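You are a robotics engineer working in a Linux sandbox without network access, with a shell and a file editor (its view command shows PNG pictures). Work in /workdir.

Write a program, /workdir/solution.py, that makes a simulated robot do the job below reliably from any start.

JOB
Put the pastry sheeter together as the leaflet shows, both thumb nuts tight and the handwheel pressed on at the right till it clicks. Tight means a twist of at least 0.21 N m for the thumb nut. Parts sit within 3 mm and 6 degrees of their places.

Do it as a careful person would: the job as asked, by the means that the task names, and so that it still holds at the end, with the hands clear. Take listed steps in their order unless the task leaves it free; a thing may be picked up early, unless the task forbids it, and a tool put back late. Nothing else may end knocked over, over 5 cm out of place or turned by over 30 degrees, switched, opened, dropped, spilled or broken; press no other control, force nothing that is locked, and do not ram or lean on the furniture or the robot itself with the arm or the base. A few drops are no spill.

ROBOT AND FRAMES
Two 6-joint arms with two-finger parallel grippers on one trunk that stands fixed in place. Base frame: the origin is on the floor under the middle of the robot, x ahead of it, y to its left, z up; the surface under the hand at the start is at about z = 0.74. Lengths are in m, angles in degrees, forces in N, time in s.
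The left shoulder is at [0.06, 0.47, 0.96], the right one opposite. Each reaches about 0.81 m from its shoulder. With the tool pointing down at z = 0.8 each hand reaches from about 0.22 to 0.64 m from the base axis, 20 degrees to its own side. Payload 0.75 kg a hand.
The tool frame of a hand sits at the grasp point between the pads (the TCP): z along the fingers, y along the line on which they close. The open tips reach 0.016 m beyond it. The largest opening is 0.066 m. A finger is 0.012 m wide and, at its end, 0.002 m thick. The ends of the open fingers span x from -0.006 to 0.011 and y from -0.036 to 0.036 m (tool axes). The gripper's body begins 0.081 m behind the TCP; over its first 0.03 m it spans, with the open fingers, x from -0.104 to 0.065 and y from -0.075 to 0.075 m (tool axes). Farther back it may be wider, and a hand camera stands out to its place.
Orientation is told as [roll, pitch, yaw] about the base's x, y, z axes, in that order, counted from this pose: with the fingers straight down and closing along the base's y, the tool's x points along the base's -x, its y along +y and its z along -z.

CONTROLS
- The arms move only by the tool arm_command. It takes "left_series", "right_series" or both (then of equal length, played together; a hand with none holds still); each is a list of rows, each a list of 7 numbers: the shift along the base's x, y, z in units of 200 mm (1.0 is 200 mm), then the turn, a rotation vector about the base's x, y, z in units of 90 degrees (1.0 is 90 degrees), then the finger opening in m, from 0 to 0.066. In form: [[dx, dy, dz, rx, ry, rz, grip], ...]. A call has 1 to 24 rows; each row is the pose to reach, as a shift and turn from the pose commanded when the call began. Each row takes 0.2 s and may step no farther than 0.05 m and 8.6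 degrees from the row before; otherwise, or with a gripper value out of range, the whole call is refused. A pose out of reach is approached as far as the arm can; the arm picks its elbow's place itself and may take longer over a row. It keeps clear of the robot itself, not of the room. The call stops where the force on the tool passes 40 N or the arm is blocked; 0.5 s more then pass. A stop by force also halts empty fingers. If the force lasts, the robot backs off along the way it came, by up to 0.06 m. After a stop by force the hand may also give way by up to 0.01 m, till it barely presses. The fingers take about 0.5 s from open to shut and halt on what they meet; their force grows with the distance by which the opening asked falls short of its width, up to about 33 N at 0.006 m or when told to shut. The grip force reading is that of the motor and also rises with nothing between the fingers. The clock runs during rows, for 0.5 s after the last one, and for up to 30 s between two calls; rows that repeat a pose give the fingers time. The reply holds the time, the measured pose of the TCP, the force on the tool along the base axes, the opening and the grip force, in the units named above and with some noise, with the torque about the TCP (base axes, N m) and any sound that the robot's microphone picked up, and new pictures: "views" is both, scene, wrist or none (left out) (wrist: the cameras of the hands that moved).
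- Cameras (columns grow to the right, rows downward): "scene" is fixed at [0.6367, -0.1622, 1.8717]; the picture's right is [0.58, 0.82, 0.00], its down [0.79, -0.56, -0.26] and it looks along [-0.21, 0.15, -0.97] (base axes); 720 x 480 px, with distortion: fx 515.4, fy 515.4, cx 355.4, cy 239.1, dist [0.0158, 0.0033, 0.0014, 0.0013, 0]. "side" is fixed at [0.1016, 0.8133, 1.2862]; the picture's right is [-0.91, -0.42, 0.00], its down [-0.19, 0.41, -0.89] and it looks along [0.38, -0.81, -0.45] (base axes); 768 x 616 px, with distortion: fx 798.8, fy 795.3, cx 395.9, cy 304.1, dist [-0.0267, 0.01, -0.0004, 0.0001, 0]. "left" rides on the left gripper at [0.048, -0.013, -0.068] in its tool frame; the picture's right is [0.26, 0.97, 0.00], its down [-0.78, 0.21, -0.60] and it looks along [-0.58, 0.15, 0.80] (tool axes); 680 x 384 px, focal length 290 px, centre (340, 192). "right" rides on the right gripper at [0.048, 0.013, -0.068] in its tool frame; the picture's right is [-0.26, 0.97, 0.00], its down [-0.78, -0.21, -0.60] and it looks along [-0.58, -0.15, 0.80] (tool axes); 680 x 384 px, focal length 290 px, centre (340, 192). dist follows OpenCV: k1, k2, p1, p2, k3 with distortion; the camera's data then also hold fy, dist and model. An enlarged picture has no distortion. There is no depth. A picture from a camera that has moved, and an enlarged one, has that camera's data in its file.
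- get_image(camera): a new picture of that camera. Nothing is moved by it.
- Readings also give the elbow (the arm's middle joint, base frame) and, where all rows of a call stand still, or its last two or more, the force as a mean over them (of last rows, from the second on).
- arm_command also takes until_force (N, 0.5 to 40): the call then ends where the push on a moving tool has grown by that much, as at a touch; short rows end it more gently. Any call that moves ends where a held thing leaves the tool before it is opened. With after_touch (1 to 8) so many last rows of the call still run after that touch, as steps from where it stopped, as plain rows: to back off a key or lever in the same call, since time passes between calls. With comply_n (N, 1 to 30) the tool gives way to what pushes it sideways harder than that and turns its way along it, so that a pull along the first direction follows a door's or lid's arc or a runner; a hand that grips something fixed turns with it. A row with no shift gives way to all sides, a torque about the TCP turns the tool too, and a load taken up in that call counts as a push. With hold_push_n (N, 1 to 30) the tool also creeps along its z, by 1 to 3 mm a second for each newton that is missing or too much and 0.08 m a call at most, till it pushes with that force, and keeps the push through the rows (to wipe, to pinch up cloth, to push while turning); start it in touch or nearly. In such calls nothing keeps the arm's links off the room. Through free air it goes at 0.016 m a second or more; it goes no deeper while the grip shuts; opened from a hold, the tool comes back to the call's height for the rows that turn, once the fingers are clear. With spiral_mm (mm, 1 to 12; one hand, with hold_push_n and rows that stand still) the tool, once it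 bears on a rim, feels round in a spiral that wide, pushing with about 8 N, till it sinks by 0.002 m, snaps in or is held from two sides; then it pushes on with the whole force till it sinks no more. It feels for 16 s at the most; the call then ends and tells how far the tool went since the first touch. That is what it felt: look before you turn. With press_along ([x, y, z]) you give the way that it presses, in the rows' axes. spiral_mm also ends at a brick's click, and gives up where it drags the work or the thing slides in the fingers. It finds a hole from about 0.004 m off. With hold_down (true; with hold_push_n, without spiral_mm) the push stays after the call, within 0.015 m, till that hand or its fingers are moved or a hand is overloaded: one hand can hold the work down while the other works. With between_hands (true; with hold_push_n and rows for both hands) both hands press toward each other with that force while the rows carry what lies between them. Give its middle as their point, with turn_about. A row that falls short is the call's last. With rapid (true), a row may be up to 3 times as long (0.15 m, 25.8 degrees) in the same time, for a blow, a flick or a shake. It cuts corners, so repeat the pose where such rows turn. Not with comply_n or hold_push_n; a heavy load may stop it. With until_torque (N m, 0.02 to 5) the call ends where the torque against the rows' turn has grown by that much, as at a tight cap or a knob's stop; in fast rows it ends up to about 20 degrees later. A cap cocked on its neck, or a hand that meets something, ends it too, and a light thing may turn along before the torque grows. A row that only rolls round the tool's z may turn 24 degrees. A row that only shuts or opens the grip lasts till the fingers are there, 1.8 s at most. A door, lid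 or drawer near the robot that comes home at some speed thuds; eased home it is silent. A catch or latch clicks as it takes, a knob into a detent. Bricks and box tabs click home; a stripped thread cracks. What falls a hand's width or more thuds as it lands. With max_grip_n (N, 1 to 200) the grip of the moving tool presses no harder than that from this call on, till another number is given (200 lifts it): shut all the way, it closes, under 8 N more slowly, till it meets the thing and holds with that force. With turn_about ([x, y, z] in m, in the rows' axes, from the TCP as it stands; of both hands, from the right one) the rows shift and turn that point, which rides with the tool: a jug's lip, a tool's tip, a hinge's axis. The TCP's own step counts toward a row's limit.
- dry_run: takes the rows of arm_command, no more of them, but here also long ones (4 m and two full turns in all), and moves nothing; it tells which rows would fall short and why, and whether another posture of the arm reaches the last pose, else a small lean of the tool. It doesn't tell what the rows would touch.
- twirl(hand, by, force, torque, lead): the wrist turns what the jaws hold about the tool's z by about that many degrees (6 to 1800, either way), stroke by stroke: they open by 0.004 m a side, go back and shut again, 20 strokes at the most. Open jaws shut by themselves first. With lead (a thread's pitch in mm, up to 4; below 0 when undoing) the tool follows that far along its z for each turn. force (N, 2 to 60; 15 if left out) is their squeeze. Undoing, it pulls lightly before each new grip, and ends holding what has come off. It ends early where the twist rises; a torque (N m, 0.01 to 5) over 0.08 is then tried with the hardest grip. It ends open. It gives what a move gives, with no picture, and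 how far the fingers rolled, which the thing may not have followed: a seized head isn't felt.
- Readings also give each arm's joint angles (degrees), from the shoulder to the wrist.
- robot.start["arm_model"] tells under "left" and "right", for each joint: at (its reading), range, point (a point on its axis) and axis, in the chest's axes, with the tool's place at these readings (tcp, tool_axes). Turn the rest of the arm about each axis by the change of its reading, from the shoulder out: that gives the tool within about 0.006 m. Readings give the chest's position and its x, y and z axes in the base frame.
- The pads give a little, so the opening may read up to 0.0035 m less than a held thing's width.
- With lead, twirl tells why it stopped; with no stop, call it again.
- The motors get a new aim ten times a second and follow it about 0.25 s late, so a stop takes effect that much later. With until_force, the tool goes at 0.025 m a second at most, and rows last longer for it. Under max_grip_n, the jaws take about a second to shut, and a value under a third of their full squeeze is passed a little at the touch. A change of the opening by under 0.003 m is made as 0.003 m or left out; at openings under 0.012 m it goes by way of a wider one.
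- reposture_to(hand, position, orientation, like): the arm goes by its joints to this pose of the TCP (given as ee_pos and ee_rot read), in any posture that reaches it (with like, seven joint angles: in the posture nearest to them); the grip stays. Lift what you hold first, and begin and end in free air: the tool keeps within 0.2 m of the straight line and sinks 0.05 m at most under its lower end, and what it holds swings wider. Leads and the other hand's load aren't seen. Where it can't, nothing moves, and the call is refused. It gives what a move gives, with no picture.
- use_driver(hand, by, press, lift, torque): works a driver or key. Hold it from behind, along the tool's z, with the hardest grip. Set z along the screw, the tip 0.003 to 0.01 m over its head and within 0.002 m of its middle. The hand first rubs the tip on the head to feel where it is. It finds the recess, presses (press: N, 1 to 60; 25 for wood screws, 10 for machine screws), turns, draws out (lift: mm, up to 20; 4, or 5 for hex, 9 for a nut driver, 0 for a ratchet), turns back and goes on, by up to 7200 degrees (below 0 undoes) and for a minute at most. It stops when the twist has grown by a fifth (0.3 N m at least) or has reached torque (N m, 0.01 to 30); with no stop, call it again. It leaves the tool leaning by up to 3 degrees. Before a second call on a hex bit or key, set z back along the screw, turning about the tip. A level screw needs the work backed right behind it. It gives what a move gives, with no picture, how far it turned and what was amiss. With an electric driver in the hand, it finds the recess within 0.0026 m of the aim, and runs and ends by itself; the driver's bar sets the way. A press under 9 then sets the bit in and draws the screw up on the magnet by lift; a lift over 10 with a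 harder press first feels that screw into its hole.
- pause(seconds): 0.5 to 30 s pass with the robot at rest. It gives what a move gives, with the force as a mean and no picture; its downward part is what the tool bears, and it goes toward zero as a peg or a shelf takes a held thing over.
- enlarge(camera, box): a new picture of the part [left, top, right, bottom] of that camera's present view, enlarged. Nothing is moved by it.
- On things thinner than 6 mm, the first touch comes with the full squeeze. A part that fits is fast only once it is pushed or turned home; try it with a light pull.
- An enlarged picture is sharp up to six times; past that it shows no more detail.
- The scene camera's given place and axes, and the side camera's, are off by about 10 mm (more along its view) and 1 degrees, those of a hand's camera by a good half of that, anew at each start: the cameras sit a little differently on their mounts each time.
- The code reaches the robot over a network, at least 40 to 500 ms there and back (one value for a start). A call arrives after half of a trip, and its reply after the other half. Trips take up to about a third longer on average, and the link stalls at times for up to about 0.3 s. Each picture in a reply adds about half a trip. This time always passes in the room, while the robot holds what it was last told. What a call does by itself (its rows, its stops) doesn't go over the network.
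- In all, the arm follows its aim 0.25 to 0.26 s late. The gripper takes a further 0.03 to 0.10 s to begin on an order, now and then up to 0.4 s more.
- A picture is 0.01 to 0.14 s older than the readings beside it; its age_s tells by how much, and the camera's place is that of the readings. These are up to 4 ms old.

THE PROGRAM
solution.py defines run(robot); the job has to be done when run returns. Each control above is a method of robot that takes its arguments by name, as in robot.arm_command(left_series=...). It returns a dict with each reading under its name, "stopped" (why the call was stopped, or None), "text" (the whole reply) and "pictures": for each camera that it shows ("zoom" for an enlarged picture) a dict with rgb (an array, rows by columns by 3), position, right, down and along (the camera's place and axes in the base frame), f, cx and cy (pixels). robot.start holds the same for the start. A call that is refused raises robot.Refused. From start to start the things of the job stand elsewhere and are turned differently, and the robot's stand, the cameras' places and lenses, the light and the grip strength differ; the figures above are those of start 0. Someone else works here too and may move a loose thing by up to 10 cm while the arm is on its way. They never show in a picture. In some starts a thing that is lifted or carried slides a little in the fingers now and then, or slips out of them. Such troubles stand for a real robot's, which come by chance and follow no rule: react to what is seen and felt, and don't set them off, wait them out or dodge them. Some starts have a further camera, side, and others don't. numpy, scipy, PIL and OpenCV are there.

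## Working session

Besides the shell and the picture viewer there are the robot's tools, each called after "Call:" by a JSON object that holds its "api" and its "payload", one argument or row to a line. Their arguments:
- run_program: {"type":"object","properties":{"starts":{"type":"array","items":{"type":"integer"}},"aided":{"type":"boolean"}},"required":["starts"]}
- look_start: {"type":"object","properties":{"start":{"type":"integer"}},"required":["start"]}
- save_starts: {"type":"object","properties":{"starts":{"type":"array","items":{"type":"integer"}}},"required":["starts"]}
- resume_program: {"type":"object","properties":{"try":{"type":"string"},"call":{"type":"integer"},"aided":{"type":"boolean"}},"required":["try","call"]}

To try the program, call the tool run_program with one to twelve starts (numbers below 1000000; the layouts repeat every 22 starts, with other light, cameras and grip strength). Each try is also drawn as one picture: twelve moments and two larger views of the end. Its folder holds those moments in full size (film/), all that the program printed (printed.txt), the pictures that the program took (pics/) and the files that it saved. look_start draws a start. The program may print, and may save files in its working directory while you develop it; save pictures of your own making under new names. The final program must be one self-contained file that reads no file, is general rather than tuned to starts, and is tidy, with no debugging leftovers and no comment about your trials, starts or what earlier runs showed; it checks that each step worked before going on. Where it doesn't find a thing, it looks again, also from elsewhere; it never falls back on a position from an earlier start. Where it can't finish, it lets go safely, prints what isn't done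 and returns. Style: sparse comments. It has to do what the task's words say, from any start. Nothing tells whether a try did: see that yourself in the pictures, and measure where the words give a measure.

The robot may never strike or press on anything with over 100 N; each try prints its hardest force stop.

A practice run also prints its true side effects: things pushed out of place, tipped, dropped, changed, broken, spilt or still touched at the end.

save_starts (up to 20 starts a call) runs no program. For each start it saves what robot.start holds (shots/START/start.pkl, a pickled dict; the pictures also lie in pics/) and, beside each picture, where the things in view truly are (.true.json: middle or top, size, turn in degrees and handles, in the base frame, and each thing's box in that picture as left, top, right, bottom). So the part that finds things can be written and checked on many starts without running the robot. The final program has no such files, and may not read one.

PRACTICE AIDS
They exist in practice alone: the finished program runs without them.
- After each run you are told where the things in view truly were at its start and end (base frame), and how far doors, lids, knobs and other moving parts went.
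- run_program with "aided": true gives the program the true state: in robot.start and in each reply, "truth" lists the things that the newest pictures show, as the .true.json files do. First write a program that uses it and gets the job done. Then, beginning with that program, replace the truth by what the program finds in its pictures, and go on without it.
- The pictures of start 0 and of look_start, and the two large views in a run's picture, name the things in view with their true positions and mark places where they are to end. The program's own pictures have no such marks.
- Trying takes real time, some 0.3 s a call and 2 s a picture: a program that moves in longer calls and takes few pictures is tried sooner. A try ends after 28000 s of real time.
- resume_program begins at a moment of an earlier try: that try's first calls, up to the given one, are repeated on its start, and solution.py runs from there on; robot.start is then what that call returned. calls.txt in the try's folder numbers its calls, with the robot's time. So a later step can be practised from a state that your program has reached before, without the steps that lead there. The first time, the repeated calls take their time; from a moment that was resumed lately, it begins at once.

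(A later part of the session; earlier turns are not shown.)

Call:
{"api": "run_program", "payload": {
  "starts": [1255,1256,1257,1261,1262,1268,1269,1271,1272,1273,1274,1275]
}}

```text
start 1255: the program ran to its end; ended at 1635 s after 883 calls; force stops 0; side effects: none; picture: runs/049_start1255/film.png
truly, at the start (base frame, m): flour pan middle [0.474, -0.285, 0.763], turned -90.0 degrees; lower bearing middle [0.397, 0.502, 0.75], turned -87.0 degrees; lower bearing middle [0.347, 0.318, 0.768], turned 44.0 degrees; gap block middle [0.348, 0.424, 0.775], turned 173.0 degrees; gap block middle [0.45, 0.521, 0.757], turned 28.0 degrees; top block middle [0.556, 0.472, 0.768], turned 5.0 degrees; top block middle [0.479, -0.109, 0.768], turned 115.0 degrees; steel roller middle [0.565, 0.326, 0.777], turned 0.0 degrees; wooden roller middle [0.645, 0.334, 0.777], turned 0.0 degrees; dough table middle [0.554, -0.255, 0.766], turned -90.0 degrees; dough table middle [0.629, -0.333, 0.766], turned 88.0 degrees; finger guard middle [0.385, 0.045, 0.777], turned -90.0 degrees; bridge plate middle [0.481, 0.335, 0.777], turned -90.0 degrees; thumb nut middle [0.393, -0.214, 0.764], turned -145.0 degrees; thumb nut middle [0.372, -0.45, 0.749], turned 147.0 degrees; handwheel middle [0.407, -0.154, 0.793], turned 0.0 degrees
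truly, at the end (base frame, m): flour pan middle [0.555, 0.045, 0.778], turned -90.0 degrees; lower bearing middle [0.556, -0.041, 0.808], turned 90.0 degrees; lower bearing middle [0.556, 0.13, 0.808], turned -90.0 degrees; gap block middle [0.555, -0.041, 0.842], turned 90.0 degrees; gap block middle [0.555, 0.13, 0.842], turned -90.0 degrees; top block middle [0.555, 0.13, 0.876], turned 90.0 degrees; top block middle [0.555, -0.041, 0.876], turned 90.0 degrees; steel roller middle [0.556, 0.037, 0.815], turned 0.0 degrees; wooden roller middle [0.555, 0.045, 0.856], turned 0.0 degrees; dough table middle [0.617, 0.044, 0.832], turned -90.0 degrees; dough table middle [0.494, 0.045, 0.832], turned 90.0 degrees; finger guard middle [0.519, 0.044, 0.871], turned -90.0 degrees; bridge plate middle [0.556, 0.044, 0.904], turned -90.0 degrees; thumb nut middle [0.534, 0.13, 0.905], turned 120.0 degrees; thumb nut middle [0.576, -0.041, 0.905], turned 10.0 degrees; handwheel middle [0.555, -0.078, 0.815], turned 0.0 degrees
The left thumb nut holds 0.39 N m.
The right thumb nut holds 0.54 N m.
The handwheel has clicked.
The sheeter is put together.

start 1256: the program ran to its end; ended at 1652 s after 760 calls; force stops 0; side effects: none; picture: runs/049_start1256/film.png
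truly, at the start (base frame, m): flour pan middle [0.439, -0.445, 0.763], turned 84.0 degrees; lower bearing middle [0.395, 0.395, 0.768], turned -2.0 degrees; lower bearing middle [0.49, 0.423, 0.753], turned -12.0 degrees; gap block middle [0.36, 0.244, 0.775], turned 97.0 degrees; gap block middle [0.326, 0.173, 0.775], turned 170.0 degrees; top block middle [0.333, 0.307, 0.768], turned -14.0 degrees; top block middle [0.348, 0.098, 0.768], turned 53.0 degrees; steel roller middle [0.543, 0.253, 0.777], turned -2.0 degrees; wooden roller middle [0.623, 0.258, 0.777], turned -2.0 degrees; dough table middle [0.52, -0.37, 0.766], turned 89.0 degrees; dough table middle [0.637, -0.41, 0.76], turned -88.0 degrees; finger guard middle [0.352, -0.021, 0.777], turned -92.0 degrees; bridge plate middle [0.459, 0.265, 0.777], turned -92.0 degrees; thumb nut middle [0.304, -0.327, 0.764], turned -116.0 degrees; thumb nut middle [0.301, -0.466, 0.749], turned 131.0 degrees; handwheel middle [0.366, -0.22, 0.793], turned -2.0 degrees
truly, at the end (base frame, m): flour pan middle [0.521, -0.028, 0.778], turned -93.0 degrees; lower bearing middle [0.519, -0.114, 0.808], turned 88.0 degrees; lower bearing middle [0.526, 0.057, 0.808], turned 88.0 degrees; gap block middle [0.525, 0.057, 0.842], turned -92.0 degrees; gap block middle [0.519, -0.113, 0.842], turned 88.0 degrees; top block middle [0.526, 0.057, 0.876], turned -92.0 degrees; top block middle [0.519, -0.113, 0.876], turned 88.0 degrees; steel roller middle [0.522, -0.035, 0.815], turned -3.0 degrees; wooden roller middle [0.523, -0.028, 0.856], turned -2.0 degrees; dough table middle [0.584, -0.03, 0.832], turned -92.0 degrees; dough table middle [0.459, -0.026, 0.832], turned -93.0 degrees; finger guard middle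 [0.485, -0.027, 0.871], turned -92.0 degrees; bridge plate middle [0.521, -0.028, 0.904], turned -92.0 degrees; thumb nut middle [0.504, 0.057, 0.905], turned -57.0 degrees; thumb nut middle [0.539, -0.114, 0.905], turned -107.0 degrees; handwheel middle [0.517, -0.15, 0.815], turned -3.0 degrees
The left thumb nut holds 0.35 N m.
The right thumb nut holds 0.54 N m.
The handwheel has clicked.
The sheeter is put together.

start 1257: the program ran to its end; ended at 1842 s after 925 calls; force stops 0; side effects: none; picture: runs/049_start1257/film.png
truly, at the start (base frame, m): flour pan middle [0.376, -0.429, 0.763], turned -98.0 degrees; lower bearing middle [0.44, 0.055, 0.768], turned -121.0 degrees; lower bearing middle [0.37, 0.138, 0.768], turned -1.0 degrees; gap block middle [0.307, -0.019, 0.775], turned 143.0 degrees; gap block middle [0.381, 0.383, 0.757], turned -1.0 degrees; top block middle [0.478, 0.366, 0.757], turned -14.0 degrees; top block middle [0.357, 0.037, 0.768], turned -98.0 degrees; steel roller middle [0.545, 0.165, 0.777], turned -8.0 degrees; wooden roller middle [0.626, 0.163, 0.777], turned -8.0 degrees; dough table middle [0.459, -0.41, 0.766], turned -98.0 degrees; dough table middle [0.579, -0.457, 0.766], turned 41.0 degrees; finger guard middle [0.33, -0.09, 0.777], turned -98.0 degrees; bridge plate middle [0.463, 0.185, 0.777], turned -98.0 degrees; thumb nut middle [0.275, -0.42, 0.764], turned -73.0 degrees; thumb nut middle [0.361, -0.544, 0.749], turned -147.0 degrees; handwheel middle [0.326, -0.29, 0.793], turned -8.0 degrees
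truly, at the end (base frame, m): flour pan middle [0.498, -0.113, 0.778], turned 82.0 degrees; lower bearing middle [0.487, -0.196, 0.808], turned -98.0 degrees; lower bearing middle [0.509, -0.028, 0.808], turned -98.0 degrees; gap block middle [0.487, -0.197, 0.842], turned 82.0 degrees; gap block middle [0.509, -0.028, 0.842], turned -98.0 degrees; top block middle [0.509, -0.028, 0.876], turned -98.0 degrees; top block middle [0.487, -0.197, 0.876], turned -98.0 degrees; steel roller middle [0.497, -0.119, 0.815], turned 172.0 degrees; wooden roller middle [0.498, -0.113, 0.856], turned 172.0 degrees; dough table middle [0.56, -0.12, 0.832], turned 83.0 degrees; dough table middle [0.436, -0.104, 0.832], turned 82.0 degrees; finger guard middle [0.464, -0.107, 0.871], turned -98.0 degrees; bridge plate middle [0.498, -0.111, 0.904], turned -98.0 degrees; thumb nut middle [0.489, -0.025, 0.905], turned 137.0 degrees; thumb nut middle [0.508, -0.199, 0.905], turned 91.0 degrees; handwheel middle [0.482, -0.233, 0.815], turned -8.0 degrees
The left thumb nut holds 0.42 N m.
The right thumb nut holds 0.49 N m.
The handwheel has clicked.
The sheeter is put together.

start 1261: the program ran to its end; ended at 1821 s after 786 calls; force stops 0; side effects: none; picture: runs/049_start1261/film.png
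truly, at the start (base frame, m): flour pan middle [0.375, -0.377, 0.763], turned -88.0 degrees; lower bearing middle [0.339, 0.1, 0.768], turned -59.0 degrees; lower bearing middle [0.287, 0.327, 0.768], turned 3.0 degrees; gap block middle [0.373, 0.437, 0.757], turned -149.0 degrees; gap block middle [0.228, 0.211, 0.775], turned -24.0 degrees; top block middle [0.264, 0.079, 0.768], turned -94.0 degrees; top block middle [0.444, 0.089, 0.768], turned 128.0 degrees; steel roller middle [0.445, 0.237, 0.777], turned 2.0 degrees; wooden roller middle [0.525, 0.248, 0.777], turned 2.0 degrees; dough table middle [0.46, -0.366, 0.766], turned 93.0 degrees; dough table middle [0.607, -0.397, 0.765], turned -151.0 degrees; finger guard middle [0.275, -0.05, 0.777], turned -88.0 degrees; bridge plate middle [0.361, 0.243, 0.777], turned -88.0 degrees; thumb nut middle [0.252, -0.339, 0.764], turned 165.0 degrees; thumb nut middle [0.276, -0.413, 0.764], turned 38.0 degrees; handwheel middle [0.303, -0.248, 0.793], turned 2.0 degrees
truly, at the end (base frame, m): flour pan middle [0.445, -0.045, 0.778], turned 91.0 degrees; lower bearing middle [0.447, -0.13, 0.808], turned -88.0 degrees; lower bearing middle [0.442, 0.04, 0.808], turned -88.0 degrees; gap block middle [0.443, 0.04, 0.842], turned 92.0 degrees; gap block middle [0.447, -0.13, 0.842], turned 92.0 degrees; top block middle [0.447, -0.13, 0.876], turned -88.0 degrees; top block middle [0.442, 0.04, 0.876], turned -88.0 degrees; steel roller middle [0.445, -0.052, 0.815], turned 2.0 degrees; wooden roller middle [0.446, -0.045, 0.856], turned 2.0 degrees; dough table middle [0.507, -0.043, 0.832], turned -88.0 degrees; dough table middle [0.383, -0.046, 0.832], turned -88.0 degrees; finger guard middle [0.41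, -0.047, 0.871], turned -88.0 degrees; bridge plate middle [0.445, -0.044, 0.904], turned 92.0 degrees; thumb nut middle [0.421, 0.039, 0.905], turned -29.0 degrees; thumb nut middle [0.468, -0.129, 0.905], turned 174.0 degrees; handwheel middle [0.448, -0.167, 0.815], turned 2.0 degrees
The left thumb nut holds 0.45 N m.
The right thumb nut holds 0.52 N m.
The handwheel has clicked.
The sheeter is put together.

start 1262: the program ran to its end; ended at 1646 s after 809 calls; force stops 0; side effects: none; picture: runs/049_start1262/film.png
truly, at the start (base frame, m): flour pan middle [0.441, -0.336, 0.763], turned -92.0 degrees; lower bearing middle [0.54, 0.442, 0.75], turned 42.0 degrees; lower bearing middle [0.361, 0.174, 0.768], turned -24.0 degrees; gap block middle [0.379, 0.395, 0.775], turned -66.0 degrees; gap block middle [0.356, 0.282, 0.775], turned -155.0 degrees; top block middle [0.47, 0.132, 0.768], turned -157.0 degrees; top block middle [0.325, 0.086, 0.768], turned 143.0 degrees; steel roller middle [0.548, 0.273, 0.777], turned -2.0 degrees; wooden roller middle [0.628, 0.279, 0.777], turned -2.0 degrees; dough table middle [0.522, -0.308, 0.766], turned -92.0 degrees; dough table middle [0.64, -0.371, 0.766], turned -117.0 degrees; finger guard middle [0.36, -0.004, 0.777], turned -92.0 degrees; bridge plate middle [0.464, 0.283, 0.777], turned -92.0 degrees; thumb nut middle [0.362, -0.304, 0.764], turned -92.0 degrees; thumb nut middle [0.358, -0.429, 0.764], turned 31.0 degrees; handwheel middle [0.377, -0.203, 0.793], turned -2.0 degrees
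truly, at the end (base frame, m): flour pan middle [0.53, -0.008, 0.778], turned 88.0 degrees; lower bearing middle [0.528, -0.094, 0.808], turned 88.0 degrees; lower bearing middle [0.533, 0.077, 0.808], turned -92.0 degrees; gap block middle [0.533, 0.077, 0.842], turned 88.0 degrees; gap block middle [0.528, -0.094, 0.842], turned -92.0 degrees; top block middle [0.532, 0.077, 0.876], turned -92.0 degrees; top block middle [0.527, -0.093, 0.876], turned 88.0 degrees; steel roller middle [0.531, -0.016, 0.815], turned 178.0 degrees; wooden roller middle [0.531, -0.008, 0.856], turned -2.0 degrees; dough table middle [0.592, -0.011, 0.832], turned -92.0 degrees; dough table middle [0.469, -0.006, 0.832], turned -92.0 degrees; finger guard middle [0.495, -0.007, 0.871], turned -92.0 degrees; bridge plate middle [0.531, -0.009, 0.904], turned -91.0 degrees; thumb nut middle [0.512, 0.077, 0.905], turned 144.0 degrees; thumb nut middle [0.549, -0.094, 0.905], turned -73.0 degrees; handwheel middle [0.527, -0.131, 0.815], turned -2.0 degrees
The left thumb nut holds 0.36 N m.
The right thumb nut holds 0.44 N m.
The handwheel has clicked.
The sheeter is put together.

start 1268: the program ran to its end; ended at 1994 s after 883 calls; force stops 0; side effects: none; picture: runs/049_start1268/film.png
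truly, at the start (base frame, m): flour pan middle [0.316, -0.557, 0.763], turned 72.0 degrees; lower bearing middle [0.396, 0.2, 0.768], turned 135.0 degrees; lower bearing middle [0.467, -0.04, 0.768], turned 142.0 degrees; gap block middle [0.424, -0.022, 0.775], turned 75.0 degrees; gap block middle [0.586, 0.197, 0.775], turned 86.0 degrees; top block middle [0.365, 0.078, 0.768], turned 88.0 degrees; top block middle [0.469, 0.268, 0.757], turned 173.0 degrees; steel roller middle [0.567, 0.061, 0.777], turned -14.0 degrees; wooden roller middle [0.647, 0.051, 0.777], turned -14.0 degrees; dough table middle [0.462, -0.432, 0.766], turned -111.0 degrees; dough table middle [0.512, -0.603, 0.766], turned 80.0 degrees; finger guard middle [0.327, -0.17, 0.777], turned -104.0 degrees; bridge plate middle [0.487, 0.089, 0.777], turned -104.0 degrees; thumb nut middle [0.256, -0.52, 0.764], turned 16.0 degrees; thumb nut middle [0.186, -0.63, 0.749], turned -134.0 degrees; handwheel middle [0.302, -0.369, 0.793], turned -13.0 degrees
truly, at the end (base frame, m): flour pan middle [0.491, -0.21, 0.778], turned 76.0 degrees; lower bearing middle [0.512, -0.127, 0.808], turned 76.0 degrees; lower bearing middle [0.471, -0.292, 0.808], turned 76.0 degrees; gap block middle [0.472, -0.293, 0.842], turned -104.0 degrees; gap block middle [0.512, -0.127, 0.842], turned -104.0 degrees; top block middle [0.512, -0.127, 0.876], turned 76.0 degrees; top block middle [0.471, -0.293, 0.876], turned 76.0 degrees; steel roller middle [0.49, -0.217, 0.815], turned 166.0 degrees; wooden roller middle [0.492, -0.21, 0.856], turned -14.0 degrees; dough table middle [0.551, -0.225, 0.832], turned -104.0 degrees; dough table middle [0.431, -0.195, 0.832], turned -104.0 degrees; finger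 guard middle [0.456, -0.202, 0.871], turned -104.0 degrees; bridge plate middle [0.491, -0.21, 0.904], turned -104.0 degrees; thumb nut middle [0.491, -0.123, 0.905], turned 139.0 degrees; thumb nut middle [0.492, -0.298, 0.905], turned 0.0 degrees; handwheel middle [0.462, -0.329, 0.815], turned -14.0 degrees
The left thumb nut holds 0.48 N m.
The right thumb nut holds 0.42 N m.
The handwheel has clicked.
The sheeter is put together.

start 1269: the program ran to its end; ended at 1615 s after 773 calls; force stops 0; side effects: none; picture: runs/049_start1269/film.png
truly, at the start (base frame, m): flour pan middle [0.426, -0.442, 0.763], turned -89.0 degrees; lower bearing middle [0.256, 0.325, 0.768], turned 119.0 degrees; lower bearing middle [0.35, 0.075, 0.768], turned 6.0 degrees; gap block middle [0.315, 0.161, 0.775], turned -146.0 degrees; gap block middle [0.612, 0.278, 0.76], turned 11.0 degrees; top block middle [0.251, 0.244, 0.768], turned 163.0 degrees; top block middle [0.473, 0.389, 0.75], turned -132.0 degrees; steel roller middle [0.471, 0.213, 0.777], turned 3.0 degrees; wooden roller middle [0.551, 0.226, 0.777], turned 3.0 degrees; dough table middle [0.495, -0.31, 0.766], turned -1.0 degrees; dough table middle [0.58, -0.466, 0.766], turned 101.0 degrees; finger guard middle [0.307, -0.078, 0.777], turned -87.0 degrees; bridge plate middle [0.386, 0.217, 0.777], turned -87.0 degrees; thumb nut middle [0.329, -0.349, 0.764], turned -142.0 degrees; thumb nut middle [0.316, -0.494, 0.764], turned -66.0 degrees; handwheel middle [0.339, -0.275, 0.793], turned 3.0 degrees
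truly, at the end (base frame, m): flour pan middle [0.476, -0.07, 0.778], turned 92.0 degrees; lower bearing middle [0.473, 0.015, 0.808], turned -88.0 degrees; lower bearing middle [0.479, -0.155, 0.808], turned -88.0 degrees; gap block middle [0.479, -0.155, 0.842], turned 92.0 degrees; gap block middle [0.473, 0.015, 0.842], turned 92.0 degrees; top block middle [0.473, 0.015, 0.876], turned -88.0 degrees; top block middle [0.479, -0.155, 0.876], turned -88.0 degrees; steel roller middle [0.476, -0.077, 0.815], turned 2.0 degrees; wooden roller middle [0.476, -0.069, 0.856], turned 2.0 degrees; dough table middle [0.538, -0.068, 0.832], turned -88.0 degrees; dough table middle [0.414, -0.073, 0.832], turned -88.0 degrees; finger guard middle [0.44, -0.071, 0.871], turned -88.0 degrees; bridge plate middle [0.476, -0.071, 0.904], turned -88.0 degrees; thumb nut middle [0.452, 0.014, 0.905], turned 96.0 degrees; thumb nut middle [0.5, -0.155, 0.905], turned 83.0 degrees; handwheel middle [0.48, -0.193, 0.815], turned 2.0 degrees
The left thumb nut holds 0.44 N m.
The right thumb nut holds 0.45 N m.
The handwheel has clicked.
The sheeter is put together.

start 1271: the program ran to its end; ended at 1885 s after 810 calls; force stops 0; side effects: none; picture: runs/049_start1271/film.png
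truly, at the start (base frame, m): flour pan middle [0.347, -0.325, 0.763], turned 96.0 degrees; lower bearing middle [0.357, 0.459, 0.75], turned 40.0 degrees; lower bearing middle [0.464, 0.129, 0.768], turned 103.0 degrees; gap block middle [0.356, 0.249, 0.775], turned -141.0 degrees; gap block middle [0.287, 0.031, 0.775], turned 25.0 degrees; top block middle [0.312, 0.175, 0.768], turned -41.0 degrees; top block middle [0.336, -0.104, 0.768], turned -74.0 degrees; steel roller middle [0.538, 0.245, 0.777], turned -9.0 degrees; wooden roller middle [0.619, 0.241, 0.777], turned -9.0 degrees; dough table middle [0.436, -0.327, 0.766], turned -99.0 degrees; dough table middle [0.525, -0.342, 0.766], turned -99.0 degrees; finger guard middle [0.316, -0.004, 0.777], turned -99.0 degrees; bridge plate middle [0.456, 0.267, 0.777], turned -99.0 degrees; thumb nut middle [0.249, -0.311, 0.764], turned 84.0 degrees; thumb nut middle [0.286, -0.45, 0.755], turned -26.0 degrees; handwheel middle [0.306, -0.203, 0.793], turned -9.0 degrees
truly, at the end (base frame, m): flour pan middle [0.484, -0.029, 0.778], turned -99.0 degrees; lower bearing middle [0.471, -0.115, 0.808], turned -99.0 degrees; lower bearing middle [0.498, 0.053, 0.808], turned 81.0 degrees; gap block middle [0.497, 0.053, 0.842], turned 81.0 degrees; gap block middle [0.47, -0.115, 0.842], turned 81.0 degrees; top block middle [0.497, 0.053, 0.876], turned 81.0 degrees; top block middle [0.47, -0.115, 0.876], turned 81.0 degrees; steel roller middle [0.483, -0.038, 0.815], turned -9.0 degrees; wooden roller middle [0.483, -0.03, 0.856], turned -9.0 degrees; dough table middle [0.545, -0.041, 0.832], turned 81.0 degrees; dough table middle [0.423, -0.021, 0.832], turned 81.0 degrees; finger guard middle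 [0.449, -0.024, 0.871], turned -99.0 degrees; bridge plate middle [0.483, -0.031, 0.904], turned -99.0 degrees; thumb nut middle [0.477, 0.056, 0.905], turned -85.0 degrees; thumb nut middle [0.491, -0.118, 0.905], turned -156.0 degrees; handwheel middle [0.464, -0.152, 0.815], turned -9.0 degrees
The left thumb nut holds 0.44 N m.
The right thumb nut holds 0.43 N m.
The handwheel has clicked.
The sheeter is put together.

start 1272: the program ran to its end; ended at 1448 s after 751 calls; force stops 0; side effects: none; picture: runs/049_start1272/film.png
truly, at the start (base frame, m): flour pan middle [0.409, -0.338, 0.763], turned -100.0 degrees; lower bearing middle [0.404, 0.229, 0.768], turned 145.0 degrees; lower bearing middle [0.389, 0.166, 0.768], turned -109.0 degrees; gap block middle [0.355, 0.079, 0.775], turned 127.0 degrees; gap block middle [0.415, 0.477, 0.75], turned -77.0 degrees; top block middle [0.411, -0.14, 0.768], turned -43.0 degrees; top block middle [0.485, 0.134, 0.768], turned 127.0 degrees; steel roller middle [0.607, 0.248, 0.777], turned -10.0 degrees; wooden roller middle [0.687, 0.242, 0.777], turned -10.0 degrees; dough table middle [0.493, -0.322, 0.766], turned -100.0 degrees; dough table middle [0.58, -0.399, 0.766], turned 84.0 degrees; finger guard middle [0.38, 0.003, 0.777], turned -100.0 degrees; bridge plate middle [0.525, 0.271, 0.777], turned -100.0 degrees; thumb nut middle [0.33, -0.321, 0.764], turned 59.0 degrees; thumb nut middle [0.428, -0.457, 0.752], turned 138.0 degrees; handwheel middle [0.366, -0.196, 0.793], turned -10.0 degrees
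truly, at the end (base frame, m): flour pan middle [0.547, -0.027, 0.778], turned -101.0 degrees; lower bearing middle [0.562, 0.057, 0.808], turned -100.0 degrees; lower bearing middle [0.532, -0.111, 0.808], turned 80.0 degrees; gap block middle [0.532, -0.111, 0.842], turned 80.0 degrees; gap block middle [0.562, 0.057, 0.842], turned -100.0 degrees; top block middle [0.532, -0.111, 0.876], turned -100.0 degrees; top block middle [0.563, 0.057, 0.876], turned 80.0 degrees; steel roller middle [0.546, -0.034, 0.815], turned -10.0 degrees; wooden roller middle [0.546, -0.028, 0.856], turned -10.0 degrees; dough table middle [0.608, -0.039, 0.832], turned 80.0 degrees; dough table middle [0.486, -0.016, 0.832], turned 80.0 degrees; finger guard middle [0.512, -0.022, 0.871], turned -100.0 degrees; bridge plate middle [0.546, -0.026, 0.904], turned 80.0 degrees; thumb nut middle [0.542, 0.06, 0.905], turned -29.0 degrees; thumb nut middle [0.552, -0.115, 0.905], turned -104.0 degrees; handwheel middle [0.525, -0.148, 0.815], turned -10.0 degrees
The left thumb nut holds 0.47 N m.
The right thumb nut holds 0.47 N m.
The handwheel has clicked.
The sheeter is put together.

start 1273: the program ran to its end; ended at 1842 s after 905 calls; force stops 0; side effects: none; picture: runs/049_start1273/film.png
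truly, at the start (base frame, m): flour pan middle [0.444, -0.429, 0.763], turned -71.0 degrees; lower bearing middle [0.355, 0.208, 0.768], turned 170.0 degrees; lower bearing middle [0.426, 0.331, 0.768], turned -25.0 degrees; gap block middle [0.5, 0.067, 0.775], turned 124.0 degrees; gap block middle [0.367, 0.056, 0.775], turned -126.0 degrees; top block middle [0.405, 0.106, 0.768], turned -160.0 degrees; top block middle [0.432, 0.04, 0.768], turned -121.0 degrees; steel roller middle [0.565, 0.201, 0.777], turned -2.0 degrees; wooden roller middle [0.646, 0.207, 0.777], turned -2.0 degrees; dough table middle [0.539, -0.38, 0.766], turned -92.0 degrees; dough table middle [0.629, -0.383, 0.766], turned -92.0 degrees; finger guard middle [0.378, -0.075, 0.777], turned -92.0 degrees; bridge plate middle [0.481, 0.212, 0.777], turned -92.0 degrees; thumb nut middle [0.346, -0.336, 0.764], turned -49.0 degrees; thumb nut middle [0.361, -0.479, 0.764], turned 153.0 degrees; handwheel middle [0.394, -0.274, 0.793], turned -2.0 degrees
truly, at the end (base frame, m): flour pan middle [0.548, -0.08, 0.778], turned -92.0 degrees; lower bearing middle [0.545, -0.165, 0.808], turned 88.0 degrees; lower bearing middle [0.551, 0.005, 0.808], turned -92.0 degrees; gap block middle [0.546, -0.165, 0.842], turned -92.0 degrees; gap block middle [0.551, 0.005, 0.842], turned -92.0 degrees; top block middle [0.55, 0.005, 0.876], turned -92.0 degrees; top block middle [0.546, -0.165, 0.876], turned 88.0 degrees; steel roller middle [0.548, -0.087, 0.815], turned -2.0 degrees; wooden roller middle [0.549, -0.079, 0.856], turned -2.0 degrees; dough table middle [0.486, -0.079, 0.832], turned 88.0 degrees; dough table middle [0.609, -0.082, 0.832], turned -92.0 degrees; finger guard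 middle [0.512, -0.078, 0.871], turned -92.0 degrees; bridge plate middle [0.548, -0.08, 0.904], turned -91.0 degrees; thumb nut middle [0.529, 0.005, 0.905], turned 170.0 degrees; thumb nut middle [0.566, -0.166, 0.905], turned 46.0 degrees; handwheel middle [0.544, -0.202, 0.815], turned -2.0 degrees
The left thumb nut holds 0.44 N m.
The right thumb nut holds 0.48 N m.
The handwheel has clicked.
The sheeter is put together.

start 1274: the program ran to its end; ended at 1416 s after 734 calls; force stops 0; side effects: sh bearing0 on the floor; picture: runs/049_start1274/film.png
truly, at the start (base frame, m): flour pan middle [0.341, -0.461, 0.763], turned -104.0 degrees; lower bearing middle [0.408, 0.298, 0.768], turned 139.0 degrees; lower bearing middle [0.491, 0.279, 0.768], turned -121.0 degrees; gap block middle [0.383, -0.01, 0.775], turned 167.0 degrees; gap block middle [0.379, 0.111, 0.775], turned 168.0 degrees; top block middle [0.442, 0.022, 0.768], turned -98.0 degrees; top block middle [0.49, -0.009, 0.768], turned -128.0 degrees; steel roller middle [0.58, 0.109, 0.777], turned -14.0 degrees; wooden roller middle [0.66, 0.097, 0.777], turned -14.0 degrees; dough table middle [0.426, -0.452, 0.766], turned -104.0 degrees; dough table middle [0.558, -0.525, 0.765], turned -59.0 degrees; finger guard middle [0.336, -0.119, 0.777], turned -104.0 degrees; bridge plate middle [0.501, 0.138, 0.777], turned -104.0 degrees; thumb nut middle [0.215, -0.453, 0.764], turned -55.0 degrees; thumb nut middle [0.256, -0.502, 0.764], turned -27.0 degrees; handwheel middle [0.308, -0.317, 0.793], turned -14.0 degrees
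truly, at the end (base frame, m): flour pan middle [0.501, -0.161, 0.778], turned 75.0 degrees; lower bearing middle [-0.579, 0.739, 0.01], turned 76.0 degrees; lower bearing middle [0.522, -0.079, 0.808], turned 75.0 degrees; gap block middle [0.383, -0.01, 0.775], turned 167.0 degrees; gap block middle [0.379, 0.111, 0.775], turned 168.0 degrees; top block middle [0.442, 0.022, 0.768], turned -98.0 degrees; top block middle [0.49, -0.009, 0.768], turned -128.0 degrees; steel roller middle [0.58, 0.109, 0.777], turned -14.0 degrees; wooden roller middle [0.66, 0.097, 0.777], turned -14.0 degrees; dough table middle [0.426, -0.452, 0.766], turned -104.0 degrees; dough table middle [0.558, -0.525, 0.765], turned -59.0 degrees; finger guard middle [0.336, -0.119, 0.777], turned -104.0 degrees; bridge plate middle [0.501, 0.138, 0.777], turned -104.0 degrees; thumb nut middle [0.215, -0.453, 0.764], turned -55.0 degrees; thumb nut middle [0.256, -0.502, 0.764], turned -27.0 degrees; handwheel middle [0.308, -0.317, 0.793], turned -14.0 degrees
Giving up: no lower bearing is in sight.
Not done: right lower bearing, steel roller, left gap block, right gap block, wooden roller, left top block, right top block, back dough table, front dough table, finger guard, bridge plate, left thumb nut, right thumb nut, handwheel.

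start 1275: the program ran to its end; ended at 1449 s after 777 calls; force stops 0; side effects: none; picture: runs/049_start1275/film.png
truly, at the start (base frame, m): flour pan middle [0.398, -0.546, 0.762], turned -127.0 degrees; lower bearing middle [0.489, 0.311, 0.768], turned 130.0 degrees; lower bearing middle [0.348, 0.009, 0.768], turned -57.0 degrees; gap block middle [0.379, 0.366, 0.757], turned -28.0 degrees; gap block middle [0.317, -0.149, 0.775], turned 47.0 degrees; top block middle [0.414, 0.007, 0.768], turned 133.0 degrees; top block middle [0.356, 0.118, 0.768], turned 152.0 degrees; steel roller middle [0.551, 0.162, 0.777], turned -3.0 degrees; wooden roller middle [0.632, 0.166, 0.777], turned -3.0 degrees; dough table middle [0.51, -0.418, 0.766], turned -93.0 degrees; dough table middle [0.657, -0.451, 0.759], turned -84.0 degrees; finger guard middle [0.357, -0.11, 0.777], turned -93.0 degrees; bridge plate middle [0.468, 0.175, 0.777], turned -93.0 degrees; thumb nut middle [0.315, -0.383, 0.764], turned 97.0 degrees; thumb nut middle [0.311, -0.478, 0.764], turned -100.0 degrees; handwheel middle [0.368, -0.309, 0.793], turned -3.0 degrees
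truly, at the end (base frame, m): flour pan middle [0.527, -0.12, 0.778], turned -93.0 degrees; lower bearing middle [0.532, -0.034, 0.808], turned 87.0 degrees; lower bearing middle [0.522, -0.203, 0.808], turned -93.0 degrees; gap block middle [0.532, -0.034, 0.842], turned -93.0 degrees; gap block middle [0.522, -0.204, 0.842], turned 87.0 degrees; top block middle [0.522, -0.203, 0.876], turned 87.0 degrees; top block middle [0.532, -0.034, 0.876], turned 87.0 degrees; steel roller middle [0.526, -0.126, 0.815], turned -4.0 degrees; wooden roller middle [0.526, -0.119, 0.856], turned -3.0 degrees; dough table middle [0.588, -0.122, 0.832], turned 87.0 degrees; dough table middle [0.464, -0.116, 0.832], turned -93.0 degrees; finger guard middle [0.491, -0.117, 0.871], turned -93.0 degrees; bridge plate middle [0.527, -0.118, 0.904], turned -93.0 degrees; thumb nut middle [0.51, -0.033, 0.905], turned -155.0 degrees; thumb nut middle [0.543, -0.205, 0.905], turned 33.0 degrees; handwheel middle [0.519, -0.241, 0.815], turned -4.0 degrees
The left thumb nut holds 0.43 N m.
The right thumb nut holds 0.43 N m.
The handwheel has clicked.
The sheeter is put together.
```

```bash
cd /workdir; ls; ls runs | tail -30; cat dev/lv.sh; cat dev/fin.sh; cat dev/mk.sh; grep TROUBLE runs/049_*/log.txt | cut -c1-220
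```

```text
__pycache__
dev
pics
runs
sheet.py
shots
solution.py
src
src_bak_032
src_bak_033
src_bak_035
src_bak_036
src_bak_039
src_bak_040
src_bak_046
src_bak_049
src_bak_ctx_0118
src_bak_ctx_0235
src_bak_ctx_0345
start0
v
046_start1219
046_start1220
046_start1224
046_start1225
046_start1231
047_start1233
047_start1234
047_start1240
047_start1241
047_start1243
047_start1244
047_start1245
047_start1248
047_start1249
047_start1250
047_start1251
047_start1252
048_start1252
049_start1255
049_start1256
049_start1257
049_start1261
049_start1262
049_start1268
049_start1269
049_start1271
049_start1272
049_start1273
049_start1274
049_start1275
#!/bin/bash
# lv.sh run from to : log lines between two calls
awk -v a=$2 -v b=$3 '{ if (match($0,/ c[0-9]+ k/)) { c=substr($0,RSTART+2,RLENGTH-4)+0; if (c>=a && c<=b) print } }' /workdir/runs/$1/log.txt | sed 's/ sd \[.*//; s/^\[ *[0-9]* /[/; s/  */ /g' | grep -v "${4:-checkpoint}" | cut -c1-${5:-140}
#!/bin/bash
# final tidy build -> solution.py
cd /workdir
python3 - <<'P'
import glob, re
text = '\n\n'.join(''.join(l for l in open(f) if not l.rstrip().endswith('#DBG')).strip('\n') + '\n' for f in sorted(glob.glob('src/*.py')) if '05_dbg' not in f)
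open('solution.py', 'w').write(re.sub(r'\n{4,}', '\n\n\n', text))
P
python3 -m py_compile solution.py && python3 -m pyflakes solution.py 2>/dev/null; wc -l solution.py; grep -n 'log(\|keep(\|DBG\|checkpoint' solution.py | grep -v 'np.log('
#!/bin/bash
# mk.sh extra files... -> solution.py (dev build)
cd /workdir; (echo 'import os; os.environ.setdefault("OPENBLAS_NUM_THREADS","1")'; cat src/*.py dev/harness.py "$@") > solution.py; python3 -m py_compile solution.py
runs/049_start1255/log.txt:[ 597 c136 k56] TROUBLE the flour pan does not sit right
runs/049_start1257/log.txt:[ 542 c115 k52] TROUBLE the flour pan does not sit right
runs/049_start1257/log.txt:[1579 c377 k134] TROUBLE the left gap block does not enter
runs/049_start1257/log.txt:[2474 c589 k208] TROUBLE the dough table is no longer where it was
runs/049_start1261/log.txt:[2451 c507 k189] TROUBLE the finger guard does not sit right
runs/049_start1268/log.txt:[2791 c572 k204] TROUBLE the finger guard does not sit right
runs/049_start1272/log.txt:[1729 c411 k154] TROUBLE the right arm was stopped: stopped in row 6 (right hand): the held thing left the tool; the commanded pose is now the measured one
runs/049_start1274/log.txt:[ 715 c146 k57] TROUBLE the left arm was stopped: stopped in row 7 (left hand): the held thing left the tool; the commanded pose is now the measured one
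runs/049_start1274/log.txt:[1252 c276 k112] TROUBLE no lower bearing is in sight
runs/049_start1274/log.txt:[1474 c330 k136] TROUBLE no lower bearing is in sight
runs/049_start1274/log.txt:[1689 c383 k160] TROUBLE no lower bearing is in sight
runs/049_start1274/log.txt:[1955 c451 k198] TROUBLE no lower bearing is in sight
runs/049_start1274/log.txt:[2174 c504 k222] TROUBLE no lower bearing is in sight
runs/049_start1274/log.txt:[2360 c558 k246] TROUBLE no lower bearing is in sight
runs/049_start1274/log.txt:[2593 c626 k284] TROUBLE no lower bearing is in sight
runs/049_start1274/log.txt:[2809 c679 k308] TROUBLE no lower bearing is in sight
runs/049_start1274/log.txt:[3034 c732 k332] TROUBLE no lower bearing is in sight
```

```bash
cd /workdir; dev/lv.sh 049_start1274 115 175 'checkpoint' 190; ls runs/049_start1274 | head -30; sed -n 135,152p runs/049_start1274/calls.txt | cut -c1-260
```

```text
[c115 k50] sheeter 0.72 -> 0.73 n 1821 [ 0.08 -0.04 -0. 0. -0. -0.05]
[c115 k51] plan left lower bearing: left g72 w21 cost 10.0 via 1 [0.2, 0.2, 0.6, 1.8] tilt [2, 0] open 34 rel 0 p=[-180. 170. 0.] r=[ 0. 0. 30.]
[c116 k51] adrift [ 1.01 -0.13 0.17 -0.54 -0.19 1. ]
[c120 k51] recheck lower bearing 0.78 0.78 n 513 p=[-119.4 423.1 -2.8] r=[ 0.6 0. 163.8] by [-0.91 -0.01 -2.54]
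[c120 k51] lying 0.78 rank 1.98 vs 1.98 p=[-119.5 423. -2.7] r=[ 0.7 0.2 163.8]
[c122 k52] at grasp [-1.45 -0.11 -0.28 -0.06 0.05 0.01]
[c123 k52] shut 20.2 of 20.7 force 33.0 [-1.69 0.02 -0.67 -0.04 0.15 0. ]
[c126 k52] feel 0.82 n 841 slip 1 [ 0.28 0.01 -0.2 0.01 0.22 -0.24] sway [0. 0. 0. 0. 0. 0.]
[c126 k53] == left lower bearing
[c127 k53] sheeter 0.72 -> 0.73 n 1841 [ 0.08 -0.04 -0. 0. -0. -0.05]
[c127 k54] plan left lower bearing: left g240 w21 cost 9.7 via 1 [0.2, 0.6, 1.8] tilt [0] open 34 rel 0 p=[-180. 170. 0.] r=[ 0. 0. 30.]
[c131 k54] feel 0.83 n 843 slip 1 [-0.02 0. 0.06 -0.04 0.05 0.02] sway [0. 0. 0. 0. 0. 0.]
[c134 k55] set down [-0.1 -0.22 -1.37 -0.13 0.01 0.12]
[c137 k55] == left lower bearing
[c138 k55] sheeter 0.73 -> 0.73 n 1841 [ 0.08 -0.04 -0. 0. -0. -0.05]
[c138 k56] plan left lower bearing: left g24 w21 cost 10.9 via 1 [0.2, 0.2, 1.5, 1.8] tilt [1, 0] open 34 rel 0 p=[-185. 120. 0.] r=[0. 0. 0.]
[c141 k56] recheck lower bearing 0.78 0.78 n 349 p=[-206.2 420.6 -2.2] r=[ 0.2 -0.3 63.7] by [-2.63 -0.5 -2.04]
[c141 k56] lying 0.77 rank 1.85 vs 1.87 p=[-206.1 420.6 -2. ] r=[-0. -0.3 63.7]
[c144 k57] at grasp [-0.46 0.85 -0.42 0.1 0.24 0.52]
[c145 k57] shut 20.3 of 20.7 force 32.9 [ 0.8 0.07 0.04 -0.1 -0.21 0.61]
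[c146 k57] ! arm_command stopped in row 7 (left hand): the held thing left the tool; the commanded pose is now the measured one ['heard: thud, thud, thud']
[c146 k57] TROUBLE the left arm was stopped: stopped in row 7 (left hand): the held thing left the tool; the commanded pose is now the measured one
[c146 k57] == left lower bearing
[c147 k57] ! arm_command None ['heard: thud']
[c148 k57] sheeter 0.72 -> 0.73 n 1841 [ 0.08 -0.04 -0. 0. -0. -0.05]
[c150 k58] adrift [ 3.01 0.35 -1.39 -2.54 1.18 3.79]
[c153 k58] overview
[c154 k60] examine scene tumbled [-24. -79. 140.] [('lower bearing', 0.05)] p=[-23.4 -76.2 146.8] r=[ -80.7 -115.6 -32. ]
[c155 k61] examine scene tumbled [ -2. -216. 18.] [('lower bearing', 0.0)] None
[c156 k62] examine scene tumbled [ 20. -78. 143.] [('lower bearing', 0.0)] None
[c157 k63] examine scene tumbled [-203. 420. 8.] [('lower bearing', 0.0)] None
[c160 k64] examine left tumbled [-99. 380. 21.] [('lower bearing', 0.3)] p=[-84.2 373.7 31.9] r=[ 5.8 -107. -4.5]
[c161 k65] examine left tumbled [-203. 420. 8.] [('lower bearing', 0.0)] None
[c165 k66] examine left tumbled [-98. 289. 19.] [('lower bearing', 0.28)] p=[-84.5 288.4 39.5] r=[ -9.8 -40. -92.2]
[c166 k67] examine left tumbled [-203. 420. 8.] [('lower bearing', 0.0)] None
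[c169 k68] examine left tumbled [-12. -79. 45.] [('lower bearing', 0.14)] p=[-10.1 -86.8 49.1] r=[ 85.6 -36.1 116.9]
[c170 k69] examine left tumbled [-203. 420. 8.] [('lower bearing', 0.0)] None
[c174 k70] examine left tumbled [-80. -88. 21.] [('lower bearing', 0.26)] p=[-80.4 -65.8 30.3] r=[ 68.6 20.7 -29.4]
[c175 k71] examine left tumbled [-203. 420. 8.] [('lower bearing', 0.0)] None
calls.txt
ck_114.pkl
ck_126.pkl
ck_137.pkl
ck_146.pkl
ck_211.pkl
ck_223.pkl
ck_276.pkl
ck_330.pkl
ck_383.pkl
ck_451.pkl
ck_504.pkl
ck_558.pkl
ck_626.pkl
ck_679.pkl
ck_72.pkl
ck_732.pkl
ck_80.pkl
film
film.png
keep
log.txt
moves.pkl
pics
printed.txt
solution.py
torques.pkl
135 247.5 s arm_command
136 248.8 s arm_command
137 250.8 s arm_command
138 251.0 s enlarge
139 260.7 s arm_command
140 260.9 s get_image
141 261.1 s enlarge
142 263.0 s arm_command
143 265.2 s arm_command
144 266.5 s arm_command
145 267.8 s arm_command
146 270.3 s arm_command
147 271.4 s arm_command
148 271.5 s enlarge
149 276.9 s arm_command
150 278.2 s arm_command
151 279.1 s reposture_to
152 279.2 s get_image
```

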